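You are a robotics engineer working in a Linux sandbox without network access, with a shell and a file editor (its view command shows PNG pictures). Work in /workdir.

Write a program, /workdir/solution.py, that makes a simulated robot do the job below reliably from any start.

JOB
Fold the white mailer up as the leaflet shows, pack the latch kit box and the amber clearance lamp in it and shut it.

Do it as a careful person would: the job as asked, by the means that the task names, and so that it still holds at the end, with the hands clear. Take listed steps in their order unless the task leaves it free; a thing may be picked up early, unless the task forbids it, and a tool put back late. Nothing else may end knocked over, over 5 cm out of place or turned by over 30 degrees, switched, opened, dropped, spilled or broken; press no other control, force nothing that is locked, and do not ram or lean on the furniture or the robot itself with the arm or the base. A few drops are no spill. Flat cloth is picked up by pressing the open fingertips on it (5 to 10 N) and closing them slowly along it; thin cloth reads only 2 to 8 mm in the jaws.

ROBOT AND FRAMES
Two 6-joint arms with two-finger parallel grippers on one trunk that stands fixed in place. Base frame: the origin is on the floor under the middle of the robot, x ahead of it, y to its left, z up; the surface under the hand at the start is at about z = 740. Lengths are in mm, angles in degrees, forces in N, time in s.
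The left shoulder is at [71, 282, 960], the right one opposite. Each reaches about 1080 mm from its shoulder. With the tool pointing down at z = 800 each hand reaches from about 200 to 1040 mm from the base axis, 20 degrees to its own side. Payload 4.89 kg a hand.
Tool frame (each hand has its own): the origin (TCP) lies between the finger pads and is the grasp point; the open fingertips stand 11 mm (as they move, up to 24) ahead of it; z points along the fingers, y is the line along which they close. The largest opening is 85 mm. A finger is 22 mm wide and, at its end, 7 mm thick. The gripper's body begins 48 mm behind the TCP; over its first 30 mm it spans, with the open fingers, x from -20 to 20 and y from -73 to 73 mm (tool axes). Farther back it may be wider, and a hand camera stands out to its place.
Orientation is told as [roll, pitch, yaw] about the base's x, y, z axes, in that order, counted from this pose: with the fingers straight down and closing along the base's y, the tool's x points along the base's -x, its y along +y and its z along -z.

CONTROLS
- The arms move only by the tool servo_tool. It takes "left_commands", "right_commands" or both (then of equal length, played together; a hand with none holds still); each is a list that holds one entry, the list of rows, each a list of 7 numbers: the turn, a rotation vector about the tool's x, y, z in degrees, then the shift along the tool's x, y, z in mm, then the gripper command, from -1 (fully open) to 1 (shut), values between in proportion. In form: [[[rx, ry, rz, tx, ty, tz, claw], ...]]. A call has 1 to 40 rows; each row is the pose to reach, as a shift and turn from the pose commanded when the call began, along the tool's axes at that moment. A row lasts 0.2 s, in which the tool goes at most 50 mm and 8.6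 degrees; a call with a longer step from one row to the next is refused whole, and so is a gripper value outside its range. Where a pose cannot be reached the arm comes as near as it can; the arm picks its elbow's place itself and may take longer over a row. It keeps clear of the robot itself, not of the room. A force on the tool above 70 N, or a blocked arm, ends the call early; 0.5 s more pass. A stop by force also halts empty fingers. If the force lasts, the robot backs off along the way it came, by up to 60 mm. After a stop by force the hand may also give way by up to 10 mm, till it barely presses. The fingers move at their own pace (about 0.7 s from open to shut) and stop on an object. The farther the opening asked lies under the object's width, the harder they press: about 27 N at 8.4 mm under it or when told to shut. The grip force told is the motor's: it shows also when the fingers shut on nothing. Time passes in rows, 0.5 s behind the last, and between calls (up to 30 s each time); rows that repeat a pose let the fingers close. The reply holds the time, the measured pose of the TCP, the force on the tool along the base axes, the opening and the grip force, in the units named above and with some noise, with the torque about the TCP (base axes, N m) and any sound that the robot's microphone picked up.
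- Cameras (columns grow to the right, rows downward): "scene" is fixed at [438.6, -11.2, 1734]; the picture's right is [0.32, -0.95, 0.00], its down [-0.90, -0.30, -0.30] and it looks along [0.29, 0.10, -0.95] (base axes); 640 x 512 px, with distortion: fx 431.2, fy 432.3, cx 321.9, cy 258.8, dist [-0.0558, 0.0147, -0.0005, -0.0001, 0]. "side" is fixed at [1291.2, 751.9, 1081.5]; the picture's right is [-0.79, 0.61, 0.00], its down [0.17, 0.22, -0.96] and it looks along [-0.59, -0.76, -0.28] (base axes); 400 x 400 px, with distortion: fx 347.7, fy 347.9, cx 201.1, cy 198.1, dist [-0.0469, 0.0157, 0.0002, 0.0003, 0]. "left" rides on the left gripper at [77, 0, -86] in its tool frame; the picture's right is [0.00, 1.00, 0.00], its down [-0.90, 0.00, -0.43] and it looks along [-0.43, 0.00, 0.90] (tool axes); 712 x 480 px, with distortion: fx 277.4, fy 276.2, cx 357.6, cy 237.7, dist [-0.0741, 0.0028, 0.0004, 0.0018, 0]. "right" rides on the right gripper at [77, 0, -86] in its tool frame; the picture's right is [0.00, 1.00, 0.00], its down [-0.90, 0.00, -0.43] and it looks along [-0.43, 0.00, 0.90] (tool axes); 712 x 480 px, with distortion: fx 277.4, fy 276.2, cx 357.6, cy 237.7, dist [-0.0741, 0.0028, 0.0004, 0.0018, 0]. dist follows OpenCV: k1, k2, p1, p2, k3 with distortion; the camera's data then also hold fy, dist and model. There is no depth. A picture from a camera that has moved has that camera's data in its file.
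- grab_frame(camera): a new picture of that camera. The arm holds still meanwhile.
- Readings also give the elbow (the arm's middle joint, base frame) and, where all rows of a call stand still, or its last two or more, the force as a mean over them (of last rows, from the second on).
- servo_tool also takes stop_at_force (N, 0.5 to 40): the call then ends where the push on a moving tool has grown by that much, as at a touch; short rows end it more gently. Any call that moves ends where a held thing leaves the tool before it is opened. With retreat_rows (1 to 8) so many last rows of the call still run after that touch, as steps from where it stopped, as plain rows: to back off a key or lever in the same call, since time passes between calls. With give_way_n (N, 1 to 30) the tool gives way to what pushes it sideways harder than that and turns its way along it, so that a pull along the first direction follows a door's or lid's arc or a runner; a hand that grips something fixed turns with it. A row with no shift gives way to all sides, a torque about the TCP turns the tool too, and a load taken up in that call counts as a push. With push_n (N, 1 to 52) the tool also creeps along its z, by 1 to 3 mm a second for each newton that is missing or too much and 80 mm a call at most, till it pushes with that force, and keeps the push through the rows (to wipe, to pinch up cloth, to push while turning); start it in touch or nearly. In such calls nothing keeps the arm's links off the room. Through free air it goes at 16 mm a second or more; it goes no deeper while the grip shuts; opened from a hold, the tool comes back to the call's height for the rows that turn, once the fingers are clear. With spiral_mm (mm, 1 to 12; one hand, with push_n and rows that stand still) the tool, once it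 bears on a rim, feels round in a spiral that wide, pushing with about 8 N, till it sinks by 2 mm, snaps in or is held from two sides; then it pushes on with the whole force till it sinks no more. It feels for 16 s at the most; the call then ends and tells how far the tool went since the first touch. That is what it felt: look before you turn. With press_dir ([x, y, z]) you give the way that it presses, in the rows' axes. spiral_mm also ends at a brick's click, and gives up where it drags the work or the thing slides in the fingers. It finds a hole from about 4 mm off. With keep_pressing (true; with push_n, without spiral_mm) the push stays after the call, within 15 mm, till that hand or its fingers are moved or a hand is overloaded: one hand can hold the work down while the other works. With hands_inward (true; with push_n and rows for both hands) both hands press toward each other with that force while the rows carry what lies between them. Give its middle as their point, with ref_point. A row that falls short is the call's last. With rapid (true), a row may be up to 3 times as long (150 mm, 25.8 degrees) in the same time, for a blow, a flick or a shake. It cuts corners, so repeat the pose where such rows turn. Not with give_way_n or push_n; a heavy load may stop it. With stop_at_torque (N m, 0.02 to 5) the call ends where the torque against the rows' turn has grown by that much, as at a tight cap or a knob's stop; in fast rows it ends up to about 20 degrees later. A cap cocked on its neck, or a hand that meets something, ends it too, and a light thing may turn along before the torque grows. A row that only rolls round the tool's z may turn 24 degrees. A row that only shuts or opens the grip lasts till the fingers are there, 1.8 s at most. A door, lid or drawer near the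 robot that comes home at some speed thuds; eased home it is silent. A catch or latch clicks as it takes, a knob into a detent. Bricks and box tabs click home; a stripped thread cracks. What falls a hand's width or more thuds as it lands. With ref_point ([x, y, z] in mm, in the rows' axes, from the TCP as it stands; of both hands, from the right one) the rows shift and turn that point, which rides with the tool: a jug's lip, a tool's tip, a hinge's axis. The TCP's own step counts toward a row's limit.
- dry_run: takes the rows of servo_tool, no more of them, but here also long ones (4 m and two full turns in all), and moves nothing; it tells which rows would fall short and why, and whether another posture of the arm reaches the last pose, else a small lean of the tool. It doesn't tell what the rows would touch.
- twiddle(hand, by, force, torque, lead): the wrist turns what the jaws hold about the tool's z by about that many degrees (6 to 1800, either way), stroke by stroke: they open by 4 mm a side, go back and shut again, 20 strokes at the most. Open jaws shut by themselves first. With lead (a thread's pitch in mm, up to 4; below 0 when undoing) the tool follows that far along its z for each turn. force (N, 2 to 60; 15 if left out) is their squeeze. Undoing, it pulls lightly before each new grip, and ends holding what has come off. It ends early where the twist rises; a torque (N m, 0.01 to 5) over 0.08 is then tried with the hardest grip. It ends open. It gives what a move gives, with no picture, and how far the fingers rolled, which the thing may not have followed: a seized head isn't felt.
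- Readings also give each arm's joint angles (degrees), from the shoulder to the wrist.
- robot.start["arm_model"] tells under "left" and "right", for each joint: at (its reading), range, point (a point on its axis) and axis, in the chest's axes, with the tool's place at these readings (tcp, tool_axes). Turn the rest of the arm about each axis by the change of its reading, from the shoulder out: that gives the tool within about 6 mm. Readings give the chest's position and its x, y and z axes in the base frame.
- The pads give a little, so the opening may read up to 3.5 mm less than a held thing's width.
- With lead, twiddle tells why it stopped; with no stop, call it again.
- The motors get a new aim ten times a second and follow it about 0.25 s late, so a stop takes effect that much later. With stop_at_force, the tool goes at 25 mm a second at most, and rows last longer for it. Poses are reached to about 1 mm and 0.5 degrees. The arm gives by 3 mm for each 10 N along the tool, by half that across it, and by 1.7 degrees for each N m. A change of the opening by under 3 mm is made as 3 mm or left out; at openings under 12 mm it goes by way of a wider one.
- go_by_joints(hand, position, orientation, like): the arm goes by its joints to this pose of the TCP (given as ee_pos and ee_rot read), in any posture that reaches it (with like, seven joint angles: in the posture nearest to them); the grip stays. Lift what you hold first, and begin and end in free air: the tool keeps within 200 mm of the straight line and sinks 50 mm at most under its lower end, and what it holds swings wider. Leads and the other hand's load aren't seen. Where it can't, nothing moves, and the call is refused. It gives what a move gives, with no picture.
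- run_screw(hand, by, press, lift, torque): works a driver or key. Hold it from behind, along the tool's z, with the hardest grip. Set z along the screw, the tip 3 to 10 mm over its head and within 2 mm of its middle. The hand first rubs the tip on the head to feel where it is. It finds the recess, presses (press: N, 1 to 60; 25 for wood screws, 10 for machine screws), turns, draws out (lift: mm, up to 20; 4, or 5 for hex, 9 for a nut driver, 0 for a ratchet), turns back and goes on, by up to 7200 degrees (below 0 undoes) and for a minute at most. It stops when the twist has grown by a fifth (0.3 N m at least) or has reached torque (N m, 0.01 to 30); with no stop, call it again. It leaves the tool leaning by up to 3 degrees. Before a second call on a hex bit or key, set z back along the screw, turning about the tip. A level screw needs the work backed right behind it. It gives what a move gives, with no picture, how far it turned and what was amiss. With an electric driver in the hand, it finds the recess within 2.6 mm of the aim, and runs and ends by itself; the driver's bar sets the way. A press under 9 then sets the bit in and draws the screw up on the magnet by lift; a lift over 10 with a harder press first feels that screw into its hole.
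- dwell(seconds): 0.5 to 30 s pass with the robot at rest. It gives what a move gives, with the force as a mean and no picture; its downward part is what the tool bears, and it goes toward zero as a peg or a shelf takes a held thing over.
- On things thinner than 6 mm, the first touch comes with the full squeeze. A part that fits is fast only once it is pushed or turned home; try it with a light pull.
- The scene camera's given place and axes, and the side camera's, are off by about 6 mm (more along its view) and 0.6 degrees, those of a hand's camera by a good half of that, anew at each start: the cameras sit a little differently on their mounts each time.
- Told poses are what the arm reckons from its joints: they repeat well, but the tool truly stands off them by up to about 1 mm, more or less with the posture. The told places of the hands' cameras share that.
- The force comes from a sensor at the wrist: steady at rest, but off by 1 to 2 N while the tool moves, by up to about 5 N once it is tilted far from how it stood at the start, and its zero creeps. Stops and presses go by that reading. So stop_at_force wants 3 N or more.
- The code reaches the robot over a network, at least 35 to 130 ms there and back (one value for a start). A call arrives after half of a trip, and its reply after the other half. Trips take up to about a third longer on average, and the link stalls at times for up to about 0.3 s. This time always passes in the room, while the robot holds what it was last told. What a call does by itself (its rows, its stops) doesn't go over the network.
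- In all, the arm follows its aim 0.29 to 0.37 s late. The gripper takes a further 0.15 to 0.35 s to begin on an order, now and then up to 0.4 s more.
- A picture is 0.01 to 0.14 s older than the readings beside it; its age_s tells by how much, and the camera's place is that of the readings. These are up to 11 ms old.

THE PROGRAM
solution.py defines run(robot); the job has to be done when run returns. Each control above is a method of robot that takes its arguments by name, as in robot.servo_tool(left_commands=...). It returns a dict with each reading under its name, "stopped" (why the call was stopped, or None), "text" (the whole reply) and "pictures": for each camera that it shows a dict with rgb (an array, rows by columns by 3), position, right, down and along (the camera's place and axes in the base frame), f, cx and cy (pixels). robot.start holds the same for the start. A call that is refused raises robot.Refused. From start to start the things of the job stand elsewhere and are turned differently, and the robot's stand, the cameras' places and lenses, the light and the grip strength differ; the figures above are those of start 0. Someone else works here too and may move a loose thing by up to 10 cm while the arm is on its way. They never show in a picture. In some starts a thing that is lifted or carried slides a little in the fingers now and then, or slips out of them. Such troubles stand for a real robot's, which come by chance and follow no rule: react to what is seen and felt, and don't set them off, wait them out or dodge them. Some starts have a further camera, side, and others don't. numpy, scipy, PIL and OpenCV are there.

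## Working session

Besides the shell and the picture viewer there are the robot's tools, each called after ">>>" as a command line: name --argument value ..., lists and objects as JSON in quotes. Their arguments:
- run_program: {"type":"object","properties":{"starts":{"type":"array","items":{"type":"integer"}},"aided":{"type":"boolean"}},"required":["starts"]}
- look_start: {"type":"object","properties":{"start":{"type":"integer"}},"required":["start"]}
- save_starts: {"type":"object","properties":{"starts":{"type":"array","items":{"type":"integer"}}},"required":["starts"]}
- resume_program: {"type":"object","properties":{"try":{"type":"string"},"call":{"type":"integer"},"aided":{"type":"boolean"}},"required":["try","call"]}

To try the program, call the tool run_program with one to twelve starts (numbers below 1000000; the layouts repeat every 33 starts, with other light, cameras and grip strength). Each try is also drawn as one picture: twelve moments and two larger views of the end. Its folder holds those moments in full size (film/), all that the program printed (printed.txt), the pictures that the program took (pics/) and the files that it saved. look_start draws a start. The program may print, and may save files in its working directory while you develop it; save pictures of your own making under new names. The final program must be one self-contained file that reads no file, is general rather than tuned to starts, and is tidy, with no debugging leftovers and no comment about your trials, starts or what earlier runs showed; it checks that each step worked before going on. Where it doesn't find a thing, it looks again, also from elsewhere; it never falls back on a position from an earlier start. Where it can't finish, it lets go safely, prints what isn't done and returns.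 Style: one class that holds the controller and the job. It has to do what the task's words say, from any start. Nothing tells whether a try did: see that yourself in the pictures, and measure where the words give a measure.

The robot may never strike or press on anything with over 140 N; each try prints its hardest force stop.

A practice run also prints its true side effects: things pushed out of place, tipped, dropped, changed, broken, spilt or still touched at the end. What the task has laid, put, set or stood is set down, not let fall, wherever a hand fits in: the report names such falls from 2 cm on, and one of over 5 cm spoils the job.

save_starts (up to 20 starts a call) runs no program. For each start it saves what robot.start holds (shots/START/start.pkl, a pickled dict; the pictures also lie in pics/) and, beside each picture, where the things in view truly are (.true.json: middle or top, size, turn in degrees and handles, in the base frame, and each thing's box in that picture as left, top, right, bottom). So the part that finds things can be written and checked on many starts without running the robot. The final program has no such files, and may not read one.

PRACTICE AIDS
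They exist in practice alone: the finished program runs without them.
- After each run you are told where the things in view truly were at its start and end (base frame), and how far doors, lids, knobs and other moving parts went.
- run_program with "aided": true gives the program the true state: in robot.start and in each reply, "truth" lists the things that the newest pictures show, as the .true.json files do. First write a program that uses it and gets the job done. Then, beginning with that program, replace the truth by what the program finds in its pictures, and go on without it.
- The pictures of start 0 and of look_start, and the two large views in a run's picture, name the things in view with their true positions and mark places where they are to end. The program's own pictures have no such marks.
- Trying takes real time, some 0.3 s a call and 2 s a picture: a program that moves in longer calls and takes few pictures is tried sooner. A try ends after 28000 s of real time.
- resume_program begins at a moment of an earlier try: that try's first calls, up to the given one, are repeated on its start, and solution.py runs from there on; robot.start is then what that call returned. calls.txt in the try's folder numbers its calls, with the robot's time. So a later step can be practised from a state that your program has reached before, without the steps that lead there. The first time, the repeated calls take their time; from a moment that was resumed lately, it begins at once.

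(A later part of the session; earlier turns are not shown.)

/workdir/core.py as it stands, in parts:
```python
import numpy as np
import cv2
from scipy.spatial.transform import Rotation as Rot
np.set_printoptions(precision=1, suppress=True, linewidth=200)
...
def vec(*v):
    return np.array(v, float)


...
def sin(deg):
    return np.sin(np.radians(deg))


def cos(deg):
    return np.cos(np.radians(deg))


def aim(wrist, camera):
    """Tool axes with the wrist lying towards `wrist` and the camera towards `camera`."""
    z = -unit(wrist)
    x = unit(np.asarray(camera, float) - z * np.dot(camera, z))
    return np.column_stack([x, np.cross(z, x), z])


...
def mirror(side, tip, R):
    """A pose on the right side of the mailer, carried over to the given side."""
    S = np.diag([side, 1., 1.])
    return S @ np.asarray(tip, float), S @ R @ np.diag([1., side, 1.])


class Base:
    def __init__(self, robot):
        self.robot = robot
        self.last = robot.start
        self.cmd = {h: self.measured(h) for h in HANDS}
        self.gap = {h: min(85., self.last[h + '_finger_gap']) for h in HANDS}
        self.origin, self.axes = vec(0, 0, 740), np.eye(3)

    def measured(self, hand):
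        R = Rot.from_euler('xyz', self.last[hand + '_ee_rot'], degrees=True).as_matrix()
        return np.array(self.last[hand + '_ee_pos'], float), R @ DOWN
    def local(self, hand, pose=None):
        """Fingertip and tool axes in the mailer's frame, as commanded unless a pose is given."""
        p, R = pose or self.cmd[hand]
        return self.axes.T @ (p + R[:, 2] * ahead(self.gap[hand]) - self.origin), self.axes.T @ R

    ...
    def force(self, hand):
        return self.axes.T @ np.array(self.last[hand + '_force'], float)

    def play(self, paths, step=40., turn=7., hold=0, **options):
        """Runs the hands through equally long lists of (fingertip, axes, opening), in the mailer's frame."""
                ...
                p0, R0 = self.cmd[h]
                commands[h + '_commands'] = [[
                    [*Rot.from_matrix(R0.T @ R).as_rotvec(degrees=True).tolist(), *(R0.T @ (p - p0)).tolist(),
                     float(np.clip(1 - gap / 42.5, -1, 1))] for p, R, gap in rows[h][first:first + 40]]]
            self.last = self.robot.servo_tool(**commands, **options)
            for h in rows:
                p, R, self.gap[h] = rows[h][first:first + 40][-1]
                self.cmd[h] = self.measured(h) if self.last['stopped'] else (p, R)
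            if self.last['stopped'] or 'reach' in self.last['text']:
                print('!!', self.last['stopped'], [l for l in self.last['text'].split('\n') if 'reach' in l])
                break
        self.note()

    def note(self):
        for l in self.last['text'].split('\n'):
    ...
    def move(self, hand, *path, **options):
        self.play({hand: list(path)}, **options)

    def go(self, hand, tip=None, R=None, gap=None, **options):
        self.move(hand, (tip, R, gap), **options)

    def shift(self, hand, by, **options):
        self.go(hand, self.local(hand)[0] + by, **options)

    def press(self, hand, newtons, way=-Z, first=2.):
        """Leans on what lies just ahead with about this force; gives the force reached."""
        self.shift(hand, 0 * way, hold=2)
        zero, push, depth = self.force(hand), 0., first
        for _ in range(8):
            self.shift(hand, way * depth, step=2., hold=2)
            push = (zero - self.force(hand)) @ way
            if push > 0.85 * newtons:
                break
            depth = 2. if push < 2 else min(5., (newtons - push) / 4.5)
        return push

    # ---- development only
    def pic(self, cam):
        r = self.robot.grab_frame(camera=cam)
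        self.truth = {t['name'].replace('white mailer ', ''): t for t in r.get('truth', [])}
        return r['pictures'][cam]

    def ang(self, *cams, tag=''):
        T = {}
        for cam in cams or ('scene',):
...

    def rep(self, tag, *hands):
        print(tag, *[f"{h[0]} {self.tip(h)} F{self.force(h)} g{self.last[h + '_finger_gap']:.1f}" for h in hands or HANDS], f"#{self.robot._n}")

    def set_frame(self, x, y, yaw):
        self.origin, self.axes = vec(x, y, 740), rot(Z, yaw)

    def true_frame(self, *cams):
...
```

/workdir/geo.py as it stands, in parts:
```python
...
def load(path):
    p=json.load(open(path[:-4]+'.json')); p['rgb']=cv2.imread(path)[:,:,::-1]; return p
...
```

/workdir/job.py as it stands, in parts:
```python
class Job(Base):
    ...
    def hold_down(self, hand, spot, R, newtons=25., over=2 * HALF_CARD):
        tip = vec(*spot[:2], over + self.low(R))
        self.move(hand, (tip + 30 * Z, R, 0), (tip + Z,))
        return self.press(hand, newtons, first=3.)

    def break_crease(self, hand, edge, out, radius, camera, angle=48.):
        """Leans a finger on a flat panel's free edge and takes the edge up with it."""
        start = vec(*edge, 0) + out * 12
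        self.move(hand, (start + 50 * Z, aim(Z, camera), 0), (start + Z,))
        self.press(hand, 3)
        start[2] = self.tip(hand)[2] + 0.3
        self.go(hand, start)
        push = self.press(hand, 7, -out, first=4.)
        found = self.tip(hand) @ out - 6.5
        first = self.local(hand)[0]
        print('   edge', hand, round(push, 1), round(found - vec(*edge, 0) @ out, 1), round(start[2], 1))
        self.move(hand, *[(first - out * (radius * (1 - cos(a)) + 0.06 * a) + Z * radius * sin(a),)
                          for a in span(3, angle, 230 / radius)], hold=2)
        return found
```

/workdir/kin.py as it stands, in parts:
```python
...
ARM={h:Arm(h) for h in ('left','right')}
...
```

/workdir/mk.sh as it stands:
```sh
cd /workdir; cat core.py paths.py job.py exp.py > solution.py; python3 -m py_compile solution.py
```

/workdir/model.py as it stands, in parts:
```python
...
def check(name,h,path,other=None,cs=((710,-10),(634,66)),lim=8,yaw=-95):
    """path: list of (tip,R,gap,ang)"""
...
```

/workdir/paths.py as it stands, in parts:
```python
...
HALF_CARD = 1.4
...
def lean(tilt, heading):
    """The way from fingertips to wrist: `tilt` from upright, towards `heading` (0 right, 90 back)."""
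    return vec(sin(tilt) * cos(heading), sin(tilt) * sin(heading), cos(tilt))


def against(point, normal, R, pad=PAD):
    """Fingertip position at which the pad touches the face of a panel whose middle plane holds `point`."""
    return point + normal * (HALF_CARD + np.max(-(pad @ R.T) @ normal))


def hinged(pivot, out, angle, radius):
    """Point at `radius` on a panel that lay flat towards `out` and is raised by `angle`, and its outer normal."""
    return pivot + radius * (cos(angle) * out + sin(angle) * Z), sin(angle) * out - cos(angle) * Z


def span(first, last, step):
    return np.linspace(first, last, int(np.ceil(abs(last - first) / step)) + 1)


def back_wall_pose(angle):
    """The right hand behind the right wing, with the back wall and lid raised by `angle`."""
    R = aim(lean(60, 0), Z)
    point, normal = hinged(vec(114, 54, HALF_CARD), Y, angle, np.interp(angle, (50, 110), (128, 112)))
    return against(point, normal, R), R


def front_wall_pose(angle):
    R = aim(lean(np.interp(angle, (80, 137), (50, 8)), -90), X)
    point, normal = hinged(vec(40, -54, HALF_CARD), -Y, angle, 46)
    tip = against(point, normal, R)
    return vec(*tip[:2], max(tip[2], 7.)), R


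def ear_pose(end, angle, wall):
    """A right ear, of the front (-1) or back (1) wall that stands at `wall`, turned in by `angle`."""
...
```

View /workdir/v/a.png

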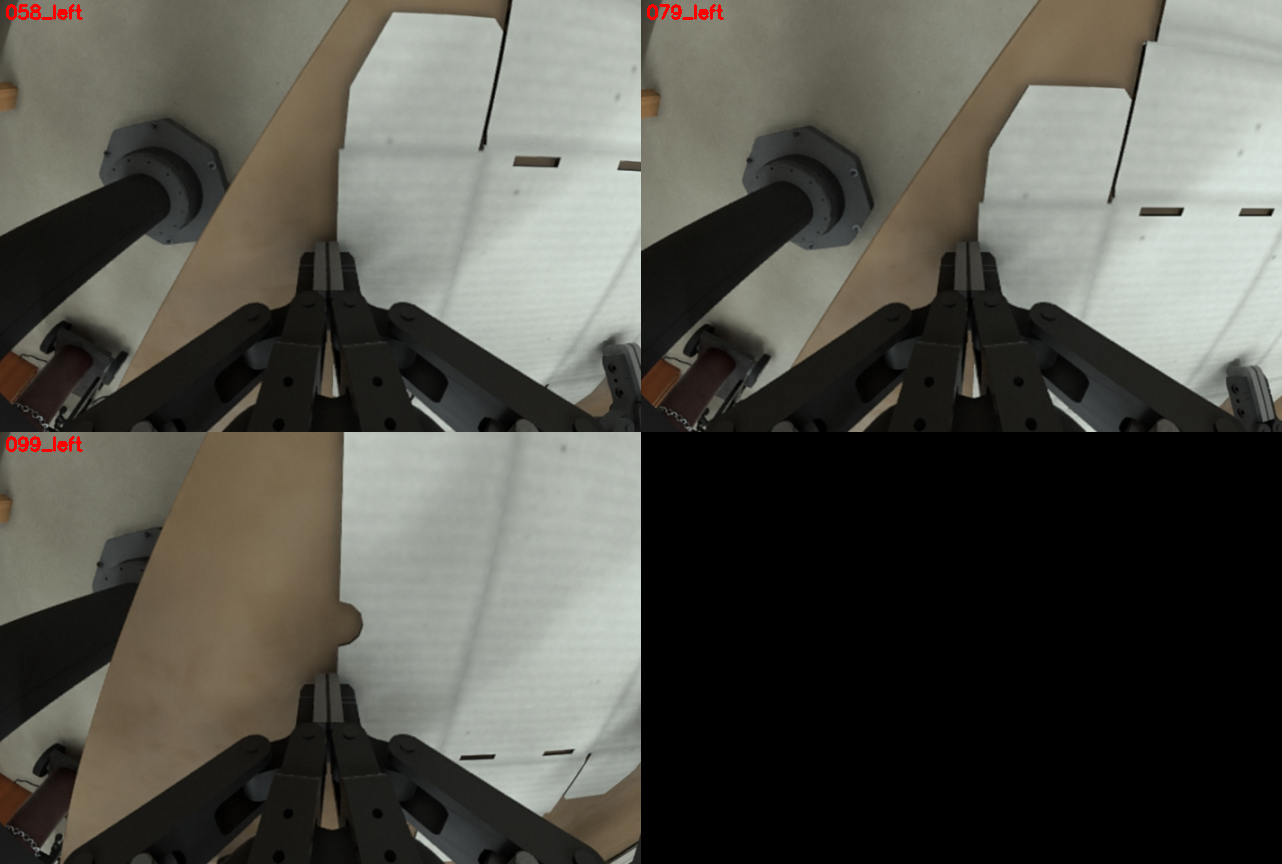

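```bash
cd /workdir && python3 - <<'EOF'
s=open('core.py').read()
a=s.index("    def press(self"); b=s.index("    # ---- development only")
s=s[:a]+'''    def press(self, hand, newtons, way=-Z, first=2., feel=2., limit=16.):
        """Leans on what lies just ahead with about this force; gives the force reached."""
        self.shift(hand, 0 * way, hold=2)
        zero, push, depth, gone = self.force(hand), 0., first, 0.
        while push < 0.85 * newtons and gone < limit:
            self.shift(hand, way * depth, step=1.5, hold=2)
            push, gone = (zero - self.force(hand)) @ way, gone + depth
            depth = feel if push < 3 else np.clip((newtons - push) / 4.5, 0.7, 5.)
        return push

'''+s[b:]
open('core.py','w').write(s)
s=open('job.py').read()
a=s.index("    def break_crease")
s=s[:a]+'''    def break_crease(self, hand, edge, out, radius, camera, angle=48.):
        """Leans a finger on a flat panel's free edge and takes the edge up with it."""
        for attempt in range(3):
            start = vec(*edge, 0) + out * 12
            self.move(hand, (start + 30 * Z, aim(Z, camera), 0), (start + Z,))
            self.press(hand, 3, feel=1.)
            bench = self.tip(hand)[2]
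            self.go(hand, start + Z * (bench - 0.5))
            push = self.press(hand, 10, -out, first=5., feel=1.5)
            found = self.tip(hand) @ out - 6.5
            print('   edge', hand, round(push, 1), round(found - vec(*edge, 0) @ out, 1), round(bench, 1))
            if push > 7:
                break
            self.shift(hand, 10 * Z)
        first = self.local(hand)[0]
        self.move(hand, *[(first - out * (radius * (1 - cos(a)) + 0.06 * a) + Z * radius * sin(a),)
                          for a in span(150 / radius, angle, 230 / radius)], hold=2)
        return found
'''
open('job.py','w').write(s)
s=open('exp.py').read()
EOF
cat > exp.py <<'EOF'


def run(robot):
    s = Job(robot); s.set_frame(706.6, 61.5, -98.3); s.gap = {'left': 0., 'right': 0.}
    s.break_crease('left', (-35, -117.5), -Y, 171, -X, 56); s.rep('arc'); s.ang('scene')
    s.shift('left', Z*0, hold=10)
    s.move('left', (s.local('left')[0]-Y*25-Z*8,), (vec(-35, -105, 100),), (vec(-35, -135, 70),)); s.ang('scene')
    HB = aim(lean(48, -90), -X)
    s.move('left', (vec(0, -130, 130),), (vec(0, -40, 75), HB))
    s.shift('right', Z*20); s.shift('right', Z*40+X*60); s.ang('scene', tag='free')
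    s.move('left', *[(vec(0, 55-101*cos(a), 7.7+101*sin(a)),) for a in span(30, 1, 5)])
    print(s.press('left', 25, first=3)); s.rep('held'); s.true_frame('scene', 'side')
    tip, R = back_wall_pose(16)
    s.move('right', (vec(175, 100, 100), R), (vec(175, tip[1], 60),), (vec(175, tip[1], 14),), (vec(*tip[:2], 14),)); s.rep('under'); s.ang('scene', 'side')
    s.move('right', *[back_wall_pose(a) for a in span(20, 90, 6)]); s.rep('90'); s.ang('scene', 'side')
    s.move('right', *[back_wall_pose(a) for a in span(90, 137, 6)], hold=2); s.rep('137'); s.ang('scene', 'side')
    robot.dwell(seconds=10); s.ang('scene', 'side')
    s.move('right', *[back_wall_pose(a) for a in span(137, 70, 8)]); s.shift('right', X*60); s.rep('free'); s.ang('scene', 'side')
EOF
sh mk.sh
```

```text
(no output)
```

>>> resume_program --try "013_start0" --call 28 --aided true

```text
start 0: the program ran to its end; ended at 122 s after 46 calls; force stops 0; side effects: ml box front is still touched; picture: runs/015_start0/film.png
truly, at the start (base frame, mm): white mailer middle [728.0, 112.0, 741.0], turned -115.0 degrees; latch kit box middle [972.0, 298.0, 749.0], turned -121.0 degrees; white mailer inside top [732.0, 110.0, 743.0], turned -115.0 degrees; amber clearance lamp middle [506.0, -120.0, 749.0], turned -150.0 degrees; white mailer right inner wall middle [645.0, -63.0, 741.0], turned to 0.0 degrees (shut 90.0, open 0.0); white mailer left front ear middle [701.0, 251.0, 741.0], turned to -0.0 degrees (shut 90.0, open 0.0); white mailer right wall top middle [660.0, -32.0, 741.0], turned to 0.0 degrees (shut 90.0, open 0.0); white mailer right outer wall middle [675.0, -1.0, 741.0], turned to -0.0 degrees (shut 90.0, open 0.0); white mailer right front ear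 middle [604.0, 45.0, 741.0], turned to -0.0 degrees (shut 90.0, open 0.0); white mailer left wall top middle [797.0, 257.0, 741.0], turned to 0.0 degrees (shut 90.0, open 0.0); white mailer left inner wall middle [812.0, 287.0, 741.0], turned to 0.0 degrees (shut 90.0, open 0.0); white mailer left outer wall middle [782.0, 225.0, 741.0], turned to -0.0 degrees (shut 90.0, open 0.0); white mailer front wall middle [651.0, 149.0, 741.0], turned to 0.0 degrees (shut 90.0, open 0.0); white mailer right back ear middle [756.0, -27.0, 741.0], turned to 0.0 degrees (shut 90.0, open 0.0); brown bullet plug middle [656.0, -372.0, 746.0], turned 45.0 degrees; brown bullet plug middle [634.0, -395.0, 746.0], turned 45.0 degrees
truly, at the end (base frame, mm): white mailer middle [708.0, 60.0, 742.0], turned -98.0 degrees; latch kit box middle [972.0, 298.0, 749.0], turned -121.0 degrees; white mailer inside top [712.0, 60.0, 743.0], turned -98.0 degrees; amber clearance lamp middle [506.0, -120.0, 749.0], turned -150.0 degrees; white mailer front wall middle [624.0, 73.0, 741.0], turned to 0.1 degrees (shut 90.0, open 0.0); white mailer right lid wing middle [779.0, -56.0, 853.0], turned to 9.2 degrees (shut 90.0, open 0.0); white mailer left front ear middle [641.0, 185.0, 742.0], turned to 0.1 degrees (shut 90.0, open 0.0); white mailer right front ear middle [608.0, -40.0, 742.0], turned to 0.1 degrees (shut 90.0, open 0.0); white mailer right back ear middle [755.0, -61.0, 770.0], turned to -0.9 degrees (shut 90.0, open 0.0); white mailer back wall middle [771.0, 51.0, 772.0], turned to 71.1 degrees (shut 90.0, open 0.0); white mailer left outer wall middle [726.0, 184.0, 742.0], turned to 0.9 degrees (shut 90.0, open 0.0); white mailer right outer wall middle [690.0, -63.0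, 742.0], turned to 0.9 degrees (shut 90.0, open 0.0); white mailer right inner wall middle [680.0, -132.0, 743.0], turned to 0.2 degrees (shut 90.0, open 0.0); white mailer right wall top middle [685.0, -98.0, 743.0], turned to -0.3 degrees (shut 90.0, open 0.0); white mailer left back ear middle [788.0, 164.0, 770.0], turned to -1.0 degrees (shut 90.0, open 0.0); white mailer left wall top middle [731.0, 219.0, 743.0], turned to 0.5 degrees (shut 90.0, open 0.0)
truly, parts that move: white mailer right inner wall turns from 90 (shut) to 0 (open) degrees: 0 at the start, 0 to 0.3 on the way, 0.2 at the end; white mailer left front ear turns from 90 (shut) to 0 (open) degrees: -0 at the start, -0 to 0.1 on the way, 0.1 at the end; white mailer right wall top turns from 90 (shut) to 0 (open) degrees: 0 at the start, -0.3 to 0 on the way, -0.3 at the end; white mailer right outer wall turns from 90 (shut) to 0 (open) degrees: -0 at the start, -0 to 2.6 on the way, 0.9 at the end; white mailer right front ear turns from 90 (shut) to 0 (open) degrees: -0 at the start, -0 to 0.1 on the way, 0.1 at the end; white mailer left wall top turns from 90 (shut) to 0 (open) degrees: 0 at the start, 0 to 0.5 on the way, 0.5 at the end; white mailer left inner wall turns from 90 (shut) to 0 (open) degrees: 0 at the start, 0 to 0 on the way, 0 at the end; white mailer left outer wall turns from 90 (shut) to 0 (open) degrees: -0 at the start, -0 to 1.9 on the way, 0.9 at the end
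   edge left 8.9 -3.5 -0.1
arc l [-34.9 -40.5 142.7] F[-3.4 -6.   5.2] g0.0 r [39.6 90.6  8.2] F[ 1.   1.3 22.9] g0.0 #14
    Bwall=53 Fwall=9 LOwall=1 ROwall=3 (array([-0.2, 25.6, 45. ]), -99.0, 54)
    Bwall=20 ROwall=2 (array([-0.4,  6.4, 20. ]), -98.0, 20)
   free Bwall=20 LOwall=1 ROwall=1 (array([ 0.8,  4.6, 21. ]), -98.0, 20)
21.799999999999997
held l [  0.6 -44.5   6.8] F[-3.  -3.7 19.4] g0.0 r [99.7 87.7 56.8] F[ 0.3 -0.3  1.6] g0.0 #29
   frame [707.9  60.6] -98.1 10
under l [ -0.3 -45.9   6.8] F[-1.7 -2.6 18.7] g0.0 r [118.8 182.4   9. ] F[ 8.3  0.5 16.9] g0.0 #32
    Bwall=20 (array([-0.4,  0.1,  1. ]), -98.0, 0)
90 l [ -0.3 -45.9   6.8] F[-2.9 -3.8 19.1] g0.0 r [114.   68.3 107.2] F[-0.6  0.9  3.4] g0.0 #35
    Bwall=74 Fwall=8 LOwall=1 lid=5 RLwing=15 ROwall=1 (array([-0.2, -0.9,  8. ]), -98.0, 7)
137 l [ -0.2 -46.    6.8] F[-2.8 -4.1 19.2] g0.0 r [114.5 -18.5  77.6] F[1.1 2.5 2.9] g0.0 #38
    Bwall=126 Fwall=12 lid=3 RLwing=20 ROwall=1 (array([-0.2, -0.9, 13. ]), -98.0, 12)
    Bwall=126 Fwall=11 lid=3 RLwing=20 ROwall=1 (array([-0.2, -0.9, 12. ]), -98.0, 11)
free l [ -0.1 -45.7   6.8] F[-0.2 -2.1 19.2] g0.0 r [173.6 111.9  99.2] F[-1.3 -0.6  2.3] g0.0 #45
    Bwall=71 RLwing=9 (array([0.6, 0.2, 2. ]), -98.0, 0)
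```

```bash
cd /workdir && python3 - <<'EOF'
s=open('core.py').read()
s=s.replace('''        self.origin, self.axes = vec(0, 0, 740), np.eye(3)
''','''        self.origin, self.axes = vec(0, 0, 740), np.eye(3)
        self.states = {}
        if STATE: self.__dict__.update(pickle.loads(STATE))
''')
s=s.replace("import cv2\n","import cv2, pickle\n")
s=s.replace('''    def rep(self, tag, *hands):
''','''    def rep(self, tag, *hands):
        self.states[self.robot._n + OFFSET] = pickle.dumps({k: v for k, v in self.__dict__.items() if k not in ('robot', 'last', 'states', 'truth')})
        pickle.dump(self.states, open('state.pkl', 'wb'))
''').replace('f"#{self.robot._n}"','f"#{self.robot._n + OFFSET}"')
open('core.py','w').write(s)
EOF
cat > mk.py <<'EOF'
import sys,glob,pickle,py_compile,os
os.chdir('/workdir')
st,off=None,0
if len(sys.argv)>2:
    off=int(sys.argv[2]); f=glob.glob(f'runs/{int(sys.argv[1]):03d}_*/state.pkl')
    st=pickle.load(open(f[0],'rb'))[off] if f else None
src=''.join(open(f).read() for f in ('core.py','paths.py','see.py','job.py','exp.py') if os.path.exists(f))
open('solution.py','w').write(src+f'\nSTATE={st!r}\nOFFSET={off}\n'); py_compile.compile('solution.py',doraise=True)
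EOF
python3 - <<'EOF'
s=open('/workdir/paths.py').read()
a=s.index('def back_wall_pose'); b=s.index('def front_wall_pose')
s=s[:a]+'''def back_wall_pose(angle, inward=0.):
    """The right hand behind the right wing, or `inward` on its way to the back wall, which is raised by `angle`."""
    R = aim(lean(np.interp(inward, (0, 0.6), (60, 10)), 0), Z)
    radius = np.interp(inward, (0.4, 1), (np.interp(angle, (50, 110), (128, 108)), 48))
    point, normal = hinged(vec(np.interp(inward, (0, 0.5), (108, 50)), 54, HALF_CARD), Y, angle, radius)
    return against(point, normal, R), R


'''+s[b:]
open('/workdir/paths.py','w').write(s)
EOF
cat > chk.py <<'EOF'
from model import *
exec(open('paths.py').read())
HB=(vec(0,-45,7),aim(lean(48,-90),-X),0)
check('back','right',[(*back_wall_pose(a),0,{'back':a}) for a in span(20,130,10)],HB)
check('back','right',[(*back_wall_pose(130+8*k,k),0,{'back':130+8*k}) for k in span(0,1,.1)],HB)
EOF
python3 chk.py
cat > exp.py <<'EOF'


def run(robot):
    s = Job(robot); s.set_frame(706.6, 61.5, -98.3)
    HR = aim(lean(35, 0), Z)
    s.play({'right': [(vec(40, 88, 80), HR, 0)], 'left': [(vec(0, -130, 80), aim(Z, -X), 0)]})
    print(s.hold_down('right', (40, 88), HR)); s.rep('held')
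    s.break_crease('left', (-35, -117.5), -Y, 171, -X, 56); s.rep('arc')
    s.shift('left', Z*0, hold=10)
    s.move('left', (s.local('left')[0]-Y*25-Z*8,), (vec(-35, -105, 100),), (vec(-35, -135, 70),))
    HB = aim(lean(48, -90), -X)
    s.move('left', (vec(0, -130, 130),), (vec(0, -38, 75), HB))
    s.shift('right', Z*20); s.shift('right', Z*40+X*60); s.ang('scene', tag='free')
    s.move('left', *[(vec(0, 57-101*cos(a), 7.7+101*sin(a)),) for a in span(30, 1, 5)])
    print(s.press('left', 25, first=3)); s.true_frame('scene', 'side'); s.rep('held')
    tip, R = back_wall_pose(20)
    s.move('right', (vec(175, 100, 100), R), (vec(175, tip[1], 60),), (vec(175, tip[1], 14),), (vec(*tip[:2], 14),)); s.rep('under')
    s.move('right', *[back_wall_pose(a) for a in span(20, 130, 6)]); s.rep('130'); s.ang('scene', 'side')
    path = [back_wall_pose(130+8*k, k) for k in span(0, 1, .1)]
    s.move('right', *path, hold=2); s.rep('138'); s.ang('scene', 'side')
    robot.dwell(seconds=10); s.ang('scene', 'side')
    s.move('right', *path[::-1], *[back_wall_pose(a) for a in span(130, 70, 8)]); s.shift('right', X*60); s.ang('scene', 'side'); s.rep('free')
    s.shift('left', Z*20)
    HL = mirror(-1, (25, 24, 7), aim(lean(38, -10), -Y))
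    s.move('left', (vec(-25, -10, 50), HL[1])); print(s.hold_down('left', HL[0], HL[1])); s.true_frame('scene', 'side'); s.rep('held')
    s.move('right', (vec(175, -130, 100), aim(Z, X)), (vec(40, -130, 60),))
    s.break_crease('right', (40, -117.5), -Y, 63, X, 52); s.rep('arc'); s.ang('scene')
    s.shift('right', -Y*45); s.ang('scene')
    tip, R = front_wall_pose(20)
    s.move('right', (vec(40, -145, 30), R), (vec(40, -140, 7),)); s.rep('scoop')
    s.move('right', *[front_wall_pose(a) for a in span(15, 138, 8)], hold=2); s.rep('138'); s.ang('scene', 'side')
    robot.dwell(seconds=10); s.ang('scene', 'side')
    s.move('right', *[front_wall_pose(a) for a in span(138, 65, 10)]); s.ang('scene', 'side'); s.rep('free')
EOF
python3 mk.py 10 18
```

```text
back pad-rwing:0@0 link-rwing:0@4
     (710, -10) err 0 q [ -6.  40.  64. 126.  30.  89.] [ -6.  64. 104. 143.  30.  89.] low 114 arms 195 grippers 107 othererr 0
     (634, 66) err 0 q [ -0.  38.  79. 146.  30. 100.] [  2.  59. 114. 163.  31. 103.] low 92 arms 195 grippers 107 othererr 0
back pad-rwing:0@0 link-rwing:1@1 pad-lid:0@4 pad-back:0@10
     (710, -10) err 0 q [ -6.  36.  80. 128.  30.  89.] [ 15.  45. 104. 144.  81. 111.] low 179 arms 111 grippers 46 othererr 0
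     (634, 66) err 0 q [  2.  33.  86. 132.  31. 103.] [ 23.  42. 114. 163.  81. 119.] low 150 arms 111 grippers 46 othererr 0
```

>>> resume_program --try "010_start0" --call 18 --aided true

```text
start 0: the program ran to its end; ended at 198 s after 90 calls; force stops 0; side effects: ml box is still touched; picture: runs/016_start0/film.png
truly, at the start (base frame, mm): white mailer middle [728.0, 112.0, 741.0], turned -115.0 degrees; latch kit box middle [972.0, 298.0, 749.0], turned -121.0 degrees; white mailer inside top [732.0, 110.0, 743.0], turned -115.0 degrees; amber clearance lamp middle [506.0, -120.0, 749.0], turned -150.0 degrees; white mailer right inner wall middle [645.0, -63.0, 741.0], turned to 0.0 degrees (shut 90.0, open 0.0); white mailer left front ear middle [701.0, 251.0, 741.0], turned to -0.0 degrees (shut 90.0, open 0.0); white mailer right wall top middle [660.0, -32.0, 741.0], turned to 0.0 degrees (shut 90.0, open 0.0); white mailer right outer wall middle [675.0, -1.0, 741.0], turned to -0.0 degrees (shut 90.0, open 0.0); white mailer right front ear middle [604.0, 45.0, 741.0], turned to -0.0 degrees (shut 90.0, open 0.0); white mailer left wall top middle [797.0, 257.0, 741.0], turned to 0.0 degrees (shut 90.0, open 0.0); white mailer left inner wall middle [812.0, 287.0, 741.0], turned to 0.0 degrees (shut 90.0, open 0.0); white mailer left outer wall middle [782.0, 225.0, 741.0], turned to -0.0 degrees (shut 90.0, open 0.0); white mailer front wall middle [651.0, 149.0, 741.0], turned to 0.0 degrees (shut 90.0, open 0.0); white mailer right back ear middle [756.0, -27.0, 741.0], turned to 0.0 degrees (shut 90.0, open 0.0); brown bullet plug middle [656.0, -372.0, 746.0], turned 45.0 degrees; brown bullet plug middle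 [634.0, -395.0, 746.0], turned 45.0 degrees
truly, at the end (base frame, mm): white mailer middle [711.0, 61.0, 741.0], turned -97.0 degrees; latch kit box middle [972.0, 298.0, 749.0], turned -121.0 degrees; white mailer inside top [714.0, 60.0, 743.0], turned -97.0 degrees; amber clearance lamp middle [506.0, -120.0, 749.0], turned -150.0 degrees; white mailer back wall middle [771.0, 53.0, 772.0], turned to 77.1 degrees (shut 90.0, open 0.0); white mailer front wall middle [626.0, 71.0, 741.0], turned to 0.0 degrees (shut 90.0, open 0.0); white mailer left back ear middle [786.0, 166.0, 771.0], turned to -1.3 degrees (shut 90.0, open 0.0); white mailer left outer wall middle [726.0, 185.0, 742.0], turned to 0.6 degrees (shut 90.0, open 0.0); white mailer right front ear middle [613.0, -42.0, 742.0], turned to 0.1 degrees (shut 90.0, open 0.0); white mailer lid middle [789.0, 51.0, 854.0], turned to 1.2 degrees (shut 90.0, open 0.0); white mailer left wall top middle [731.0, 219.0, 742.0], turned to 0.4 degrees (shut 90.0, open 0.0); white mailer left lid wing middle [802.0, 155.0, 854.0], turned to 0.0 degrees (shut 90.0, open 0.0); white mailer left front ear middle [641.0, 184.0, 742.0], turned to 0.1 degrees (shut 90.0, open 0.0); white mailer right outer wall middle [695.0, -63.0, 742.0], turned to 0.7 degrees (shut 90.0, open 0.0); white mailer left inner wall middle [735.0, 253.0, 743.0], turned to -0.0 degrees (shut 90.0, open 0.0); white mailer right back ear middle [757.0, -60.0, 771.0], turned to -1.3 degrees (shut 90.0, open 0.0)
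truly, parts that move: white mailer right inner wall turns from 90 (shut) to 0 (open) degrees: 0 at the start, 0 to 0.3 on the way, 0.2 at the end; white mailer left front ear turns from 90 (shut) to 0 (open) degrees: -0 at the start, -0 to 0.1 on the way, 0.1 at the end; white mailer right wall top turns from 90 (shut) to 0 (open) degrees: 0 at the start, -0.3 to 0 on the way, -0.3 at the end; white mailer right outer wall turns from 90 (shut) to 0 (open) degrees: -0 at the start, -0 to 2.6 on the way, 0.7 at the end; white mailer right front ear turns from 90 (shut) to 0 (open) degrees: -0 at the start, -0 to 0.1 on the way, 0.1 at the end; white mailer left wall top turns from 90 (shut) to 0 (open) degrees: 0 at the start, 0 to 0.5 on the way, 0.4 at the end; white mailer left inner wall turns from 90 (shut) to 0 (open) degrees: 0 at the start, 0 to 0 on the way, -0 at the end; white mailer left outer wall turns from 90 (shut) to 0 (open) degrees: -0 at the start, -0 to 1.9 on the way, 0.6 at the end
22.8
held l [   0.9 -129.7   80.6] F[-0.3 -0.2 -0.2] g0.0 r [39.4 87.8  8.4] F[ 2.3 -6.4 25.1] g0.0 #28
   edge left 8.7 -3.6 0.1
arc l [-35.8 -39.5 143. ] F[-3.7 -6.4  6.9] g0.0 r [39.8 90.8  8.4] F[ 1.   1.7 22.7] g0.0 #42
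   free Bwall=20 LOwall=1 ROwall=1 (array([ 0.7,  5.6, 21. ]), -98.0, 20)
22.8
   frame [707.9  60.6] -98.1 10
held l [ -0.9 -44.7   6.6] F[-3.1 -3.2 19.7] g0.0 r [99.4 85.8 56.4] F[-0.1 -0.2  1.5] g0.0 #57
under l [ -0.9 -44.6   6.6] F[-3.  -2.5 19.5] g0.0 r [108.3 179.9  14.3] F[ 3.  -0.8  2.3] g0.0 #58
130 l [ -0.9 -44.4   6.7] F[-3.2 -2.4 19.7] g0.0 r [108.3  -4.4  94.5] F[0.4 0.8 2.8] g0.0 #59
    Bwall=120 Fwall=7 LOwall=1 lid=5 RLwing=10 ROwall=1 (array([-0.4,  0.1,  8. ]), -98.0, 7)
138 l [ -0.8 -44.4   6.6] F[-3.  -2.1 19.5] g0.0 r [49.5 22.7 40.2] F[-0.1  1.1  3.4] g0.0 #62
    Bwall=135 lid=2 RBear=-1 RLwing=2 (array([-0.4,  0.1,  1. ]), -98.0, 0)
    Bwall=135 lid=2 RBear=-1 RLwing=2 (array([-0.4,  0.1,  1. ]), -98.0, 0)
    Bwall=78 LBear=-1 lid=1 RBear=-1 RLwing=2 (array([-0.4,  0.1,  2. ]), -98.0, 0)
free l [ -0.7 -44.3   6.6] F[-2.7 -2.2 19.6] g0.0 r [167.4 112.2 109.7] F[-0.8 -0.5  2.3] g0.0 #71
23.5
   frame [707.6  60.6] -98.2 7
held l [-25.2  25.1   4.8] F[ 2.  -5.4 20.3] g0.0 r [167.2 112.8 109.7] F[-0.4 -1.   2.9] g0.0 #82
   edge right 9.1 -3.1 -0.5
arc l [-25.8  27.1   4.9] F[ 1.1  0.7 18.5] g0.0 r [ 40.5 -91.2  47.9] F[-0.   0.2 -0.2] g0.0 #96
    Bwall=77 LBear=-1 lid=1 RBear=-1 (array([-0.9,  3.3,  1. ]), -97.0, 0)
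    Bwall=77 LBear=-1 lid=1 RBear=-1 (array([-0.9,  3.3,  1. ]), -97.0, 0)
scoop l [-25.9  27.1   4.9] F[ 1.3  0.9 18.6] g0.0 r [  40.4 -140.5    6.6] F[-0.5 -0.2  0. ] g0.0 #100
138 l [-25.9  27.1   4.9] F[ 1.1  0.7 18.4] g0.0 r [ 40.  -23.4  35.7] F[-0.4  0.5 -0.1] g0.0 #101
    Bwall=77 LBear=-1 lid=1 RBear=-1 (array([-0.9,  3.3,  1. ]), -97.0, 0)
    Bwall=77 LBear=-1 lid=1 RBear=-1 (array([-0.9,  3.3,  1. ]), -97.0, 0)
    Bwall=77 LBear=-1 lid=1 RBear=-1 (array([-0.9,  3.3,  1. ]), -97.0, 0)
free l [-25.9  27.    4.9] F[ 1.3  0.5 18.5] g0.0 r [ 40.1 -83.   38.1] F[-0.4 -0.1  0.8] g0.0 #109
```

```bash
cd /workdir && cat > exp.py <<'EOF'


def run(robot):
    s = Job(robot); h = 'right'; out = -Y
    print(s.press('left', 18, first=3)); s.rep('held')
    s.move('right', (vec(175, -130, 100), aim(Z, X)), (vec(40, -130, 60),))
    edge = -117.5
    for P, extra in ((10, 0.06), (10, 0.2), (13, 0.06), (13, 0.2), (16, 0.1)):
        start = vec(40, edge - 11, 0)
        s.move(h, (start + 10 * Z,), (start + Z,)); s.press(h, 3, feel=1.); bench = s.tip(h)[2]
        s.go(h, start + Z * (bench - 0.3))
        push = s.press(h, P, -out, first=4., feel=1.5); edge = s.tip(h)[1] + 5
        first = s.local(h)[0]; s.rep(f'{P} {push:.1f}')
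        path = [(first - out * (63 * (1 - cos(a)) + extra * a) + Z * 63 * sin(a),) for a in (1.5, 3, 5, 7, 9, 11)]
        s.move(h, *path, hold=2); s.rep('  up', h); s.ang()
        s.shift(h, -Y * 12)
EOF
python3 mk.py 16 82
```

```text
(no output)
```

>>> resume_program --try "016_start0" --call 82 --aided true

```text
start 0: the program ran to its end; ended at 321 s after 114 calls; force stops 1, the hardest at 100 N; side effects: ml box is still touched; picture: runs/017_start0/film.png
truly, at the start (base frame, mm): white mailer middle [728.0, 112.0, 741.0], turned -115.0 degrees; latch kit box middle [972.0, 298.0, 749.0], turned -121.0 degrees; white mailer inside top [732.0, 110.0, 743.0], turned -115.0 degrees; amber clearance lamp middle [506.0, -120.0, 749.0], turned -150.0 degrees; white mailer right inner wall middle [645.0, -63.0, 741.0], turned to 0.0 degrees (shut 90.0, open 0.0); white mailer left front ear middle [701.0, 251.0, 741.0], turned to -0.0 degrees (shut 90.0, open 0.0); white mailer right wall top middle [660.0, -32.0, 741.0], turned to 0.0 degrees (shut 90.0, open 0.0); white mailer right outer wall middle [675.0, -1.0, 741.0], turned to -0.0 degrees (shut 90.0, open 0.0); white mailer right front ear middle [604.0, 45.0, 741.0], turned to -0.0 degrees (shut 90.0, open 0.0); white mailer left wall top middle [797.0, 257.0, 741.0], turned to 0.0 degrees (shut 90.0, open 0.0); white mailer left inner wall middle [812.0, 287.0, 741.0], turned to 0.0 degrees (shut 90.0, open 0.0); white mailer left outer wall middle [782.0, 225.0, 741.0], turned to -0.0 degrees (shut 90.0, open 0.0); white mailer front wall middle [651.0, 149.0, 741.0], turned to 0.0 degrees (shut 90.0, open 0.0); white mailer right back ear middle [756.0, -27.0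, 741.0], turned to 0.0 degrees (shut 90.0, open 0.0); brown bullet plug middle [656.0, -372.0, 746.0], turned 45.0 degrees; brown bullet plug middle [634.0, -395.0, 746.0], turned 45.0 degrees
truly, at the end (base frame, mm): white mailer middle [725.0, 69.0, 741.0], turned -87.0 degrees; latch kit box middle [972.0, 298.0, 749.0], turned -121.0 degrees; white mailer inside top [729.0, 69.0, 743.0], turned -87.0 degrees; amber clearance lamp middle [506.0, -120.0, 749.0], turned -150.0 degrees; white mailer right back ear middle [804.0, -41.0, 765.0], turned to -1.1 degrees (shut 90.0, open 0.0); white mailer right outer wall middle [731.0, -56.0, 742.0], turned to 0.1 degrees (shut 90.0, open 0.0); white mailer back wall middle [798.0, 73.0, 766.0], turned to 52.0 degrees (shut 90.0, open 0.0); white mailer left outer wall middle [718.0, 193.0, 742.0], turned to 0.2 degrees (shut 90.0, open 0.0); white mailer left back ear middle [791.0, 186.0, 765.0], turned to -1.1 degrees (shut 90.0, open 0.0); white mailer right wall top middle [733.0, -91.0, 742.0], turned to -0.2 degrees (shut 90.0, open 0.0); white mailer right lid wing middle [855.0, -30.0, 833.0], turned to 1.1 degrees (shut 90.0, open 0.0); white mailer front wall middle [640.0, 64.0, 742.0], turned to 0.1 degrees (shut 90.0, open 0.0); white mailer left wall top middle [716.0, 228.0, 742.0], turned to 0.2 degrees (shut 90.0, open 0.0); white mailer left front ear middle [634.0, 178.0, 742.0], turned to 0.0 degrees (shut 90.0, open 0.0); white mailer right inner wall middle [735.0, -125.0, 742.0], turned to 0.1 degrees (shut 90.0, open 0.0); white mailer lid middle [850.0, 75.0, 832.0], turned to -0.2 degrees (shut 90.0, open 0.0)
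truly, parts that move: white mailer right inner wall turns from 90 (shut) to 0 (open) degrees: 0 at the start, 0 to 0.3 on the way, 0.1 at the end; white mailer left front ear turns from 90 (shut) to 0 (open) degrees: -0 at the start, -0 to 0.1 on the way, 0 at the end; white mailer right wall top turns from 90 (shut) to 0 (open) degrees: 0 at the start, -0.3 to 0 on the way, -0.2 at the end; white mailer right outer wall turns from 90 (shut) to 0 (open) degrees: -0 at the start, -0 to 2.6 on the way, 0.1 at the end; white mailer right front ear turns from 90 (shut) to 0 (open) degrees: -0 at the start, -0 to 0.1 on the way, 0.1 at the end; white mailer left wall top turns from 90 (shut) to 0 (open) degrees: 0 at the start, 0 to 0.5 on the way, 0.2 at the end; white mailer left inner wall turns from 90 (shut) to 0 (open) degrees: 0 at the start, -0.1 to 0 on the way, -0.1 at the end; white mailer left outer wall turns from 90 (shut) to 0 (open) degrees: -0 at the start, -0 to 1.9 on the way, 0.2 at the end
17.0
held l [-25.3  25.4   4.8] F[ 2.  -7.5 37. ] g0.0 r [  40.5 -130.7   59.4] F[ 0.  -0.3  0.5] g0.0 #88
!! None ['right hand out of reach, approached as far as the arm can: row 19 (row 19: joint 6 at its end (1 is at the shoulder); short by 6.0 mm and 4.0 degrees)']
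10 0.0 l [-25.9  26.9   4.8] F[ 1.4 -3.2 36.1] g0.0 r [-10.7  47.8  43.6] F[ 0.4 -0.2  1.7] g0.0 #117
  up r [-3.1 41.3 50.9] F[ 0.2 -0.8  2. ] g0.0 #118
    Bwall=52 LBear=-1 RBear=-1 RLwing=1 (array([-0.6,  1.3,  1. ]), -98.0, 0)
!! stopped in row 5 (left hand): the force on the tool passed its limit at 100 N (the readings are from after the stop) (hand on the other arm); the commanded pose is now the measured one []
10 -0.0 l [-42.4  22.2   6.4] F[ 0.1  0.4 -0.1] g0.0 r [41.5 58.2 45.3] F[ 0.2 -1.2  2.6] g0.0 #148
  up r [41.1 61.4 56.9] F[-0.3 -0.2  1.5] g0.0 #149
    Bwall=56 LBear=-1 RBear=-1 RLwing=1 (array([-16.1,  -3. ,   1. ]), -98.0, 0)
13 4.0 l [-42.2  22.3   6.5] F[0.9 2.2 0.4] g0.0 r [40.3 67.5 10.8] F[-0.  -5.6  9.2] g0.0 #163
  up r [41.  70.6 19.9] F[-0.1 -1.7  1.2] g0.0 #164
    Bwall=52 LBear=-1 RBear=-1 RLwing=1 (array([-13.2,   4.5,   1. ]), -94.0, 0)
13 0.7 l [-42.2  22.4   6.5] F[1.2 2.  0.4] g0.0 r [40.  76.6 10.9] F[-1.  -4.7  7.8] g0.0 #180
  up r [40.5 81.  19.8] F[ 0.2 -1.1  2.3] g0.0 #181
    Bwall=51 LBear=-1 RBear=-1 RLwing=1 (array([-12.1,  10.7,   1. ]), -90.0, 0)
16 5.3 l [-42.2  22.3   6.5] F[0.9 1.6 0.3] g0.0 r [39.5 85.3 10.7] F[-1.1 -5.9  8.5] g0.0 #194
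  up r [40.6 88.9 20. ] F[ 0.1 -1.   1.9] g0.0 #195
    Bwall=52 LBear=-1 RBear=-1 RLwing=1 (array([-10.8,  16. ,   1. ]), -87.0, 0)
```

```bash
cd /workdir && sed -i 's/self.robot._n + OFFSET/self.robot._n - 1 + OFFSET/g' core.py && python3 - <<'EOF'
import pickle
d=pickle.load(open('/workdir/runs/016_start0/state.pkl','rb')); pickle.dump({k-1:v for k,v in d.items()},open('/workdir/runs/016_start0/state.pkl','wb'))
import sys; sys.path.insert(0,'/workdir')
from kin import *
for h in ARM: print(ARM[h].rng.tolist(), ARM[h].q0)
EOF
python3 - <<'EOF'
s=open('/workdir/core.py').read()
s=s.replace('''            if self.last['stopped'] or 'reach' in self.last['text']:
                print('!!', self.last['stopped'], [l for l in self.last['text'].split('\\n') if 'reach' in l])
                break
''','''            if self.last['stopped'] or 'reach' in self.last['text']:
                print('!!', self.last['stopped'], [l for l in self.last['text'].split('\\n') if 'reach' in l])
                if not options: raise SystemError('stopped')
                break
''')
open('/workdir/core.py','w').write(s)
EOF
python3 mk.py 16 81
```

```text
[[-170.0, 170.0], [-95.0, 112.0], [2.0, 164.0], [-66.0, 273.0], [-170.0, 170.0], [-175.0, 175.0]] [ -4.8  13.5  92.8 106.3  90.   -4.8]
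[[-170.0, 170.0], [-95.0, 112.0], [2.0, 164.0], [-66.0, 273.0], [-170.0, 170.0], [-175.0, 175.0]] [ 17.1  11.1  99.2 110.3  90.   17.1]
```

>>> resume_program --try "016_start0" --call 81 --aided true

```text
start 0: the program ran to its end; ended at 269 s after 82 calls; force stops 0; side effects: ml box is still touched; picture: runs/018_start0/film.png
truly, at the start (base frame, mm): white mailer middle [728.0, 112.0, 741.0], turned -115.0 degrees; latch kit box middle [972.0, 298.0, 749.0], turned -121.0 degrees; white mailer inside top [732.0, 110.0, 743.0], turned -115.0 degrees; amber clearance lamp middle [506.0, -120.0, 749.0], turned -150.0 degrees; white mailer right inner wall middle [645.0, -63.0, 741.0], turned to 0.0 degrees (shut 90.0, open 0.0); white mailer left front ear middle [701.0, 251.0, 741.0], turned to -0.0 degrees (shut 90.0, open 0.0); white mailer right wall top middle [660.0, -32.0, 741.0], turned to 0.0 degrees (shut 90.0, open 0.0); white mailer right outer wall middle [675.0, -1.0, 741.0], turned to -0.0 degrees (shut 90.0, open 0.0); white mailer right front ear middle [604.0, 45.0, 741.0], turned to -0.0 degrees (shut 90.0, open 0.0); white mailer left wall top middle [797.0, 257.0, 741.0], turned to 0.0 degrees (shut 90.0, open 0.0); white mailer left inner wall middle [812.0, 287.0, 741.0], turned to 0.0 degrees (shut 90.0, open 0.0); white mailer left outer wall middle [782.0, 225.0, 741.0], turned to -0.0 degrees (shut 90.0, open 0.0); white mailer front wall middle [651.0, 149.0, 741.0], turned to 0.0 degrees (shut 90.0, open 0.0); white mailer right back ear middle [756.0, -27.0, 741.0], turned to 0.0 degrees (shut 90.0, open 0.0); brown bullet plug middle [656.0, -372.0, 746.0], turned 45.0 degrees; brown bullet plug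 middle [634.0, -395.0, 746.0], turned 45.0 degrees
truly, at the end (base frame, mm): white mailer middle [714.0, 60.0, 741.0], turned -96.0 degrees; latch kit box middle [972.0, 298.0, 749.0], turned -121.0 degrees; white mailer inside top [718.0, 60.0, 743.0], turned -96.0 degrees; amber clearance lamp middle [506.0, -120.0, 749.0], turned -150.0 degrees; white mailer back wall middle [774.0, 54.0, 772.0], turned to 77.6 degrees (shut 90.0, open 0.0); white mailer front wall middle [629.0, 69.0, 741.0], turned to 0.0 degrees (shut 90.0, open 0.0); white mailer left back ear middle [786.0, 167.0, 771.0], turned to -1.2 degrees (shut 90.0, open 0.0); white mailer left outer wall middle [726.0, 185.0, 742.0], turned to 0.6 degrees (shut 90.0, open 0.0); white mailer right front ear middle [618.0, -44.0, 742.0], turned to 0.1 degrees (shut 90.0, open 0.0); white mailer lid middle [791.0, 52.0, 854.0], turned to 1.1 degrees (shut 90.0, open 0.0); white mailer left wall top middle [730.0, 219.0, 742.0], turned to 0.4 degrees (shut 90.0, open 0.0); white mailer left lid wing middle [802.0, 157.0, 855.0], turned to 0.0 degrees (shut 90.0, open 0.0); white mailer left front ear middle [642.0, 182.0, 742.0], turned to 0.1 degrees (shut 90.0, open 0.0); white mailer left inner wall middle [733.0, 253.0, 743.0], turned to -0.0 degrees (shut 90.0, open 0.0); white mailer right outer wall middle [701.0, -64.0, 742.0], turned to 0.6 degrees (shut 90.0, open 0.0); white mailer right back ear middle [763.0, -59.0, 771.0], turned to -1.2 degrees (shut 90.0, open 0.0)
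truly, parts that move: white mailer right inner wall turns from 90 (shut) to 0 (open) degrees: 0 at the start, 0 to 0.3 on the way, 0.2 at the end; white mailer left front ear turns from 90 (shut) to 0 (open) degrees: -0 at the start, -0 to 0.1 on the way, 0.1 at the end; white mailer right wall top turns from 90 (shut) to 0 (open) degrees: 0 at the start, -0.3 to 0 on the way, -0.3 at the end; white mailer right outer wall turns from 90 (shut) to 0 (open) degrees: -0 at the start, -0 to 2.6 on the way, 0.6 at the end; white mailer right front ear turns from 90 (shut) to 0 (open) degrees: -0 at the start, -0 to 0.1 on the way, 0.1 at the end; white mailer left wall top turns from 90 (shut) to 0 (open) degrees: 0 at the start, 0 to 0.5 on the way, 0.4 at the end; white mailer left inner wall turns from 90 (shut) to 0 (open) degrees: 0 at the start, 0 to 0 on the way, -0 at the end; white mailer left outer wall turns from 90 (shut) to 0 (open) degrees: -0 at the start, -0 to 1.9 on the way, 0.6 at the end
17.099999999999998
held l [-25.3  25.3   4.8] F[ 1.9 -7.3 37.3] g0.0 r [167.2 112.4 109.9] F[-0.3 -0.8  2.8] g0.0 #87
10 9.6 l [-25.7  26.3   4.8] F[ 1.7 -3.9 35.8] g0.0 r [  39.9 -121.3   -0.2] F[-0.4 -8.1  4.6] g0.0 #99
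  up r [  40.6 -119.9    8.9] F[-1.3 -5.4 -1.6] g0.0 #100
    Bwall=78 Fwall=9 LBear=-1 lid=1 RBear=-1 (array([-0.6,  1.3,  1. ]), -98.0, 0)
10 9.9 l [-25.7  27.    4.9] F[ 1.4 -1.7 35.1] g0.0 r [  40.4 -119.8   -0.5] F[  0.1 -10.7   5.3] g0.0 #114
  up r [  41.3 -117.9    8.2] F[  0.4 -11.   -1.1] g0.0 #115
    Bwall=78 Fwall=8 LBear=-1 lid=1 RBear=-1 (array([-0.9,  3.3,  1. ]), -97.0, 0)
13 11.6 l [-26.1  27.8   4.8] F[ 0.9  0.9 34.3] g0.0 r [  40.4 -118.2   -0.2] F[  2.4 -13.4   6.6] g0.0 #129
  up r [  40.8 -116.9    8.7] F[  0.3 -10.8  -1.4] g0.0 #130
    Bwall=78 Fwall=8 LBear=-1 lid=1 RBear=-1 (array([-0.9,  3.3,  1. ]), -97.0, 0)
13 12.6 l [-26.1  28.4   4.9] F[ 0.6  2.3 34.1] g0.0 r [  40.4 -117.3   -0.5] F[  2.5 -13.7   6.5] g0.0 #144
  up r [  41.4 -115.     8.5] F[  3.1 -14.3  -0.6] g0.0 #145
    Bwall=78 Fwall=8 LBear=-1 lid=1 RBear=-1 (array([-0.2,  5.4,  1. ]), -97.0, 0)
16 15.6 l [-26.4  28.9   4.9] F[ 0.4  4.4 33.2] g0.0 r [  39.9 -115.5   -0.3] F[  1.7 -16.8   6.7] g0.0 #160
  up r [  41.  -113.4    8.1] F[  2.8 -14.3  -0.3] g0.0 #161
    Bwall=78 Fwall=8 LBear=-1 lid=1 RBear=-1 (array([-0.3,  6.4,  1. ]), -96.0, 0)
```

```bash
cd /workdir && python3 - <<'EOF'
s=open('job.py').read()
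s=s.replace("camera, angle=48.):","camera, angle=48., newtons=10.):").replace("bench - 0.5","bench - 0.3").replace("self.press(hand, 10, -out","self.press(hand, newtons, -out")
a=s.index("        self.move(hand, *[(first - out")
s=s[:a]+'''        angles = np.r_[np.degrees(vec(1.5, 3, 5, 8) / radius), span(np.degrees(11 / radius), angle, 300 / radius)]
        self.move(hand, *[(first - out * (radius * (1 - cos(a)) + min(0.15 * a, 1.2 + 0.03 * a)) + Z * radius * sin(a),)
                          for a in angles], hold=2)
        return found
'''
open('job.py','w').write(s)
EOF
cat > exp.py <<'EOF'


def run(robot):
    s = Job(robot); h = 'right'; out = -Y
    print(s.press('left', 17, first=3)); s.rep('held')
    s.move('right', (vec(175, -130, 100), aim(Z, X)), (vec(-23, -130, 60),))
    s.break_crease('right', (-23, -117.5), -Y, 63, X, 56, 12); s.rep('arc'); s.ang('scene')
    s.shift('right', -Y*45); s.ang('scene'); s.true_frame('scene', 'side')
    tip, R = front_wall_pose(20)
    s.move('right', (vec(40, -145, 30), R), (vec(40, -140, 7),)); s.rep('scoop')
    s.move('right', *[front_wall_pose(a) for a in span(15, 140, 8)], hold=2); s.rep('138'); s.ang('scene', 'side')
    robot.dwell(seconds=10)
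    s.move('right', *[front_wall_pose(a) for a in span(140, 65, 10)]); s.ang('scene', 'side'); s.true_frame('scene', 'side'); s.rep('free')
    p, R = ear_pose(-1, -15, 80)
    s.move('right', (vec(60, -110, 90),), (p + Z * 60, R), (p,)); s.rep('at ear')
    s.move('right', *[ear_pose(-1, a, 80) for a in span(-15, 155, 10)], hold=2); s.rep('ear'); s.ang('scene', 'side', 'right')
    robot.dwell(seconds=8)
    s.move('right', *[ear_pose(-1, a, 80) for a in span(155, 70, 12)]); s.shift('right', Z*70); s.ang('scene', 'side'); s.rep('free')
    p, R = ear_pose(1, -15, 78)
    s.move('right', (vec(190, 40, 110), R), (vec(190, p[1], 80),), (p + X * 40,), (p,)); s.rep('at ear')
    s.move('right', *[ear_pose(1, a, 78) for a in span(-15, 155, 10)], hold=2); s.rep('ear'); s.ang('scene', 'side', 'right')
    robot.dwell(seconds=8)
    s.move('right', *[ear_pose(1, a, 78) for a in span(155, 70, 12)]); s.shift('right', X*40+Z*30); s.ang('scene', 'side', 'right'); s.true_frame('scene', 'side'); s.rep('free')
EOF
python3 mk.py 16 81
```

```text
(no output)
```

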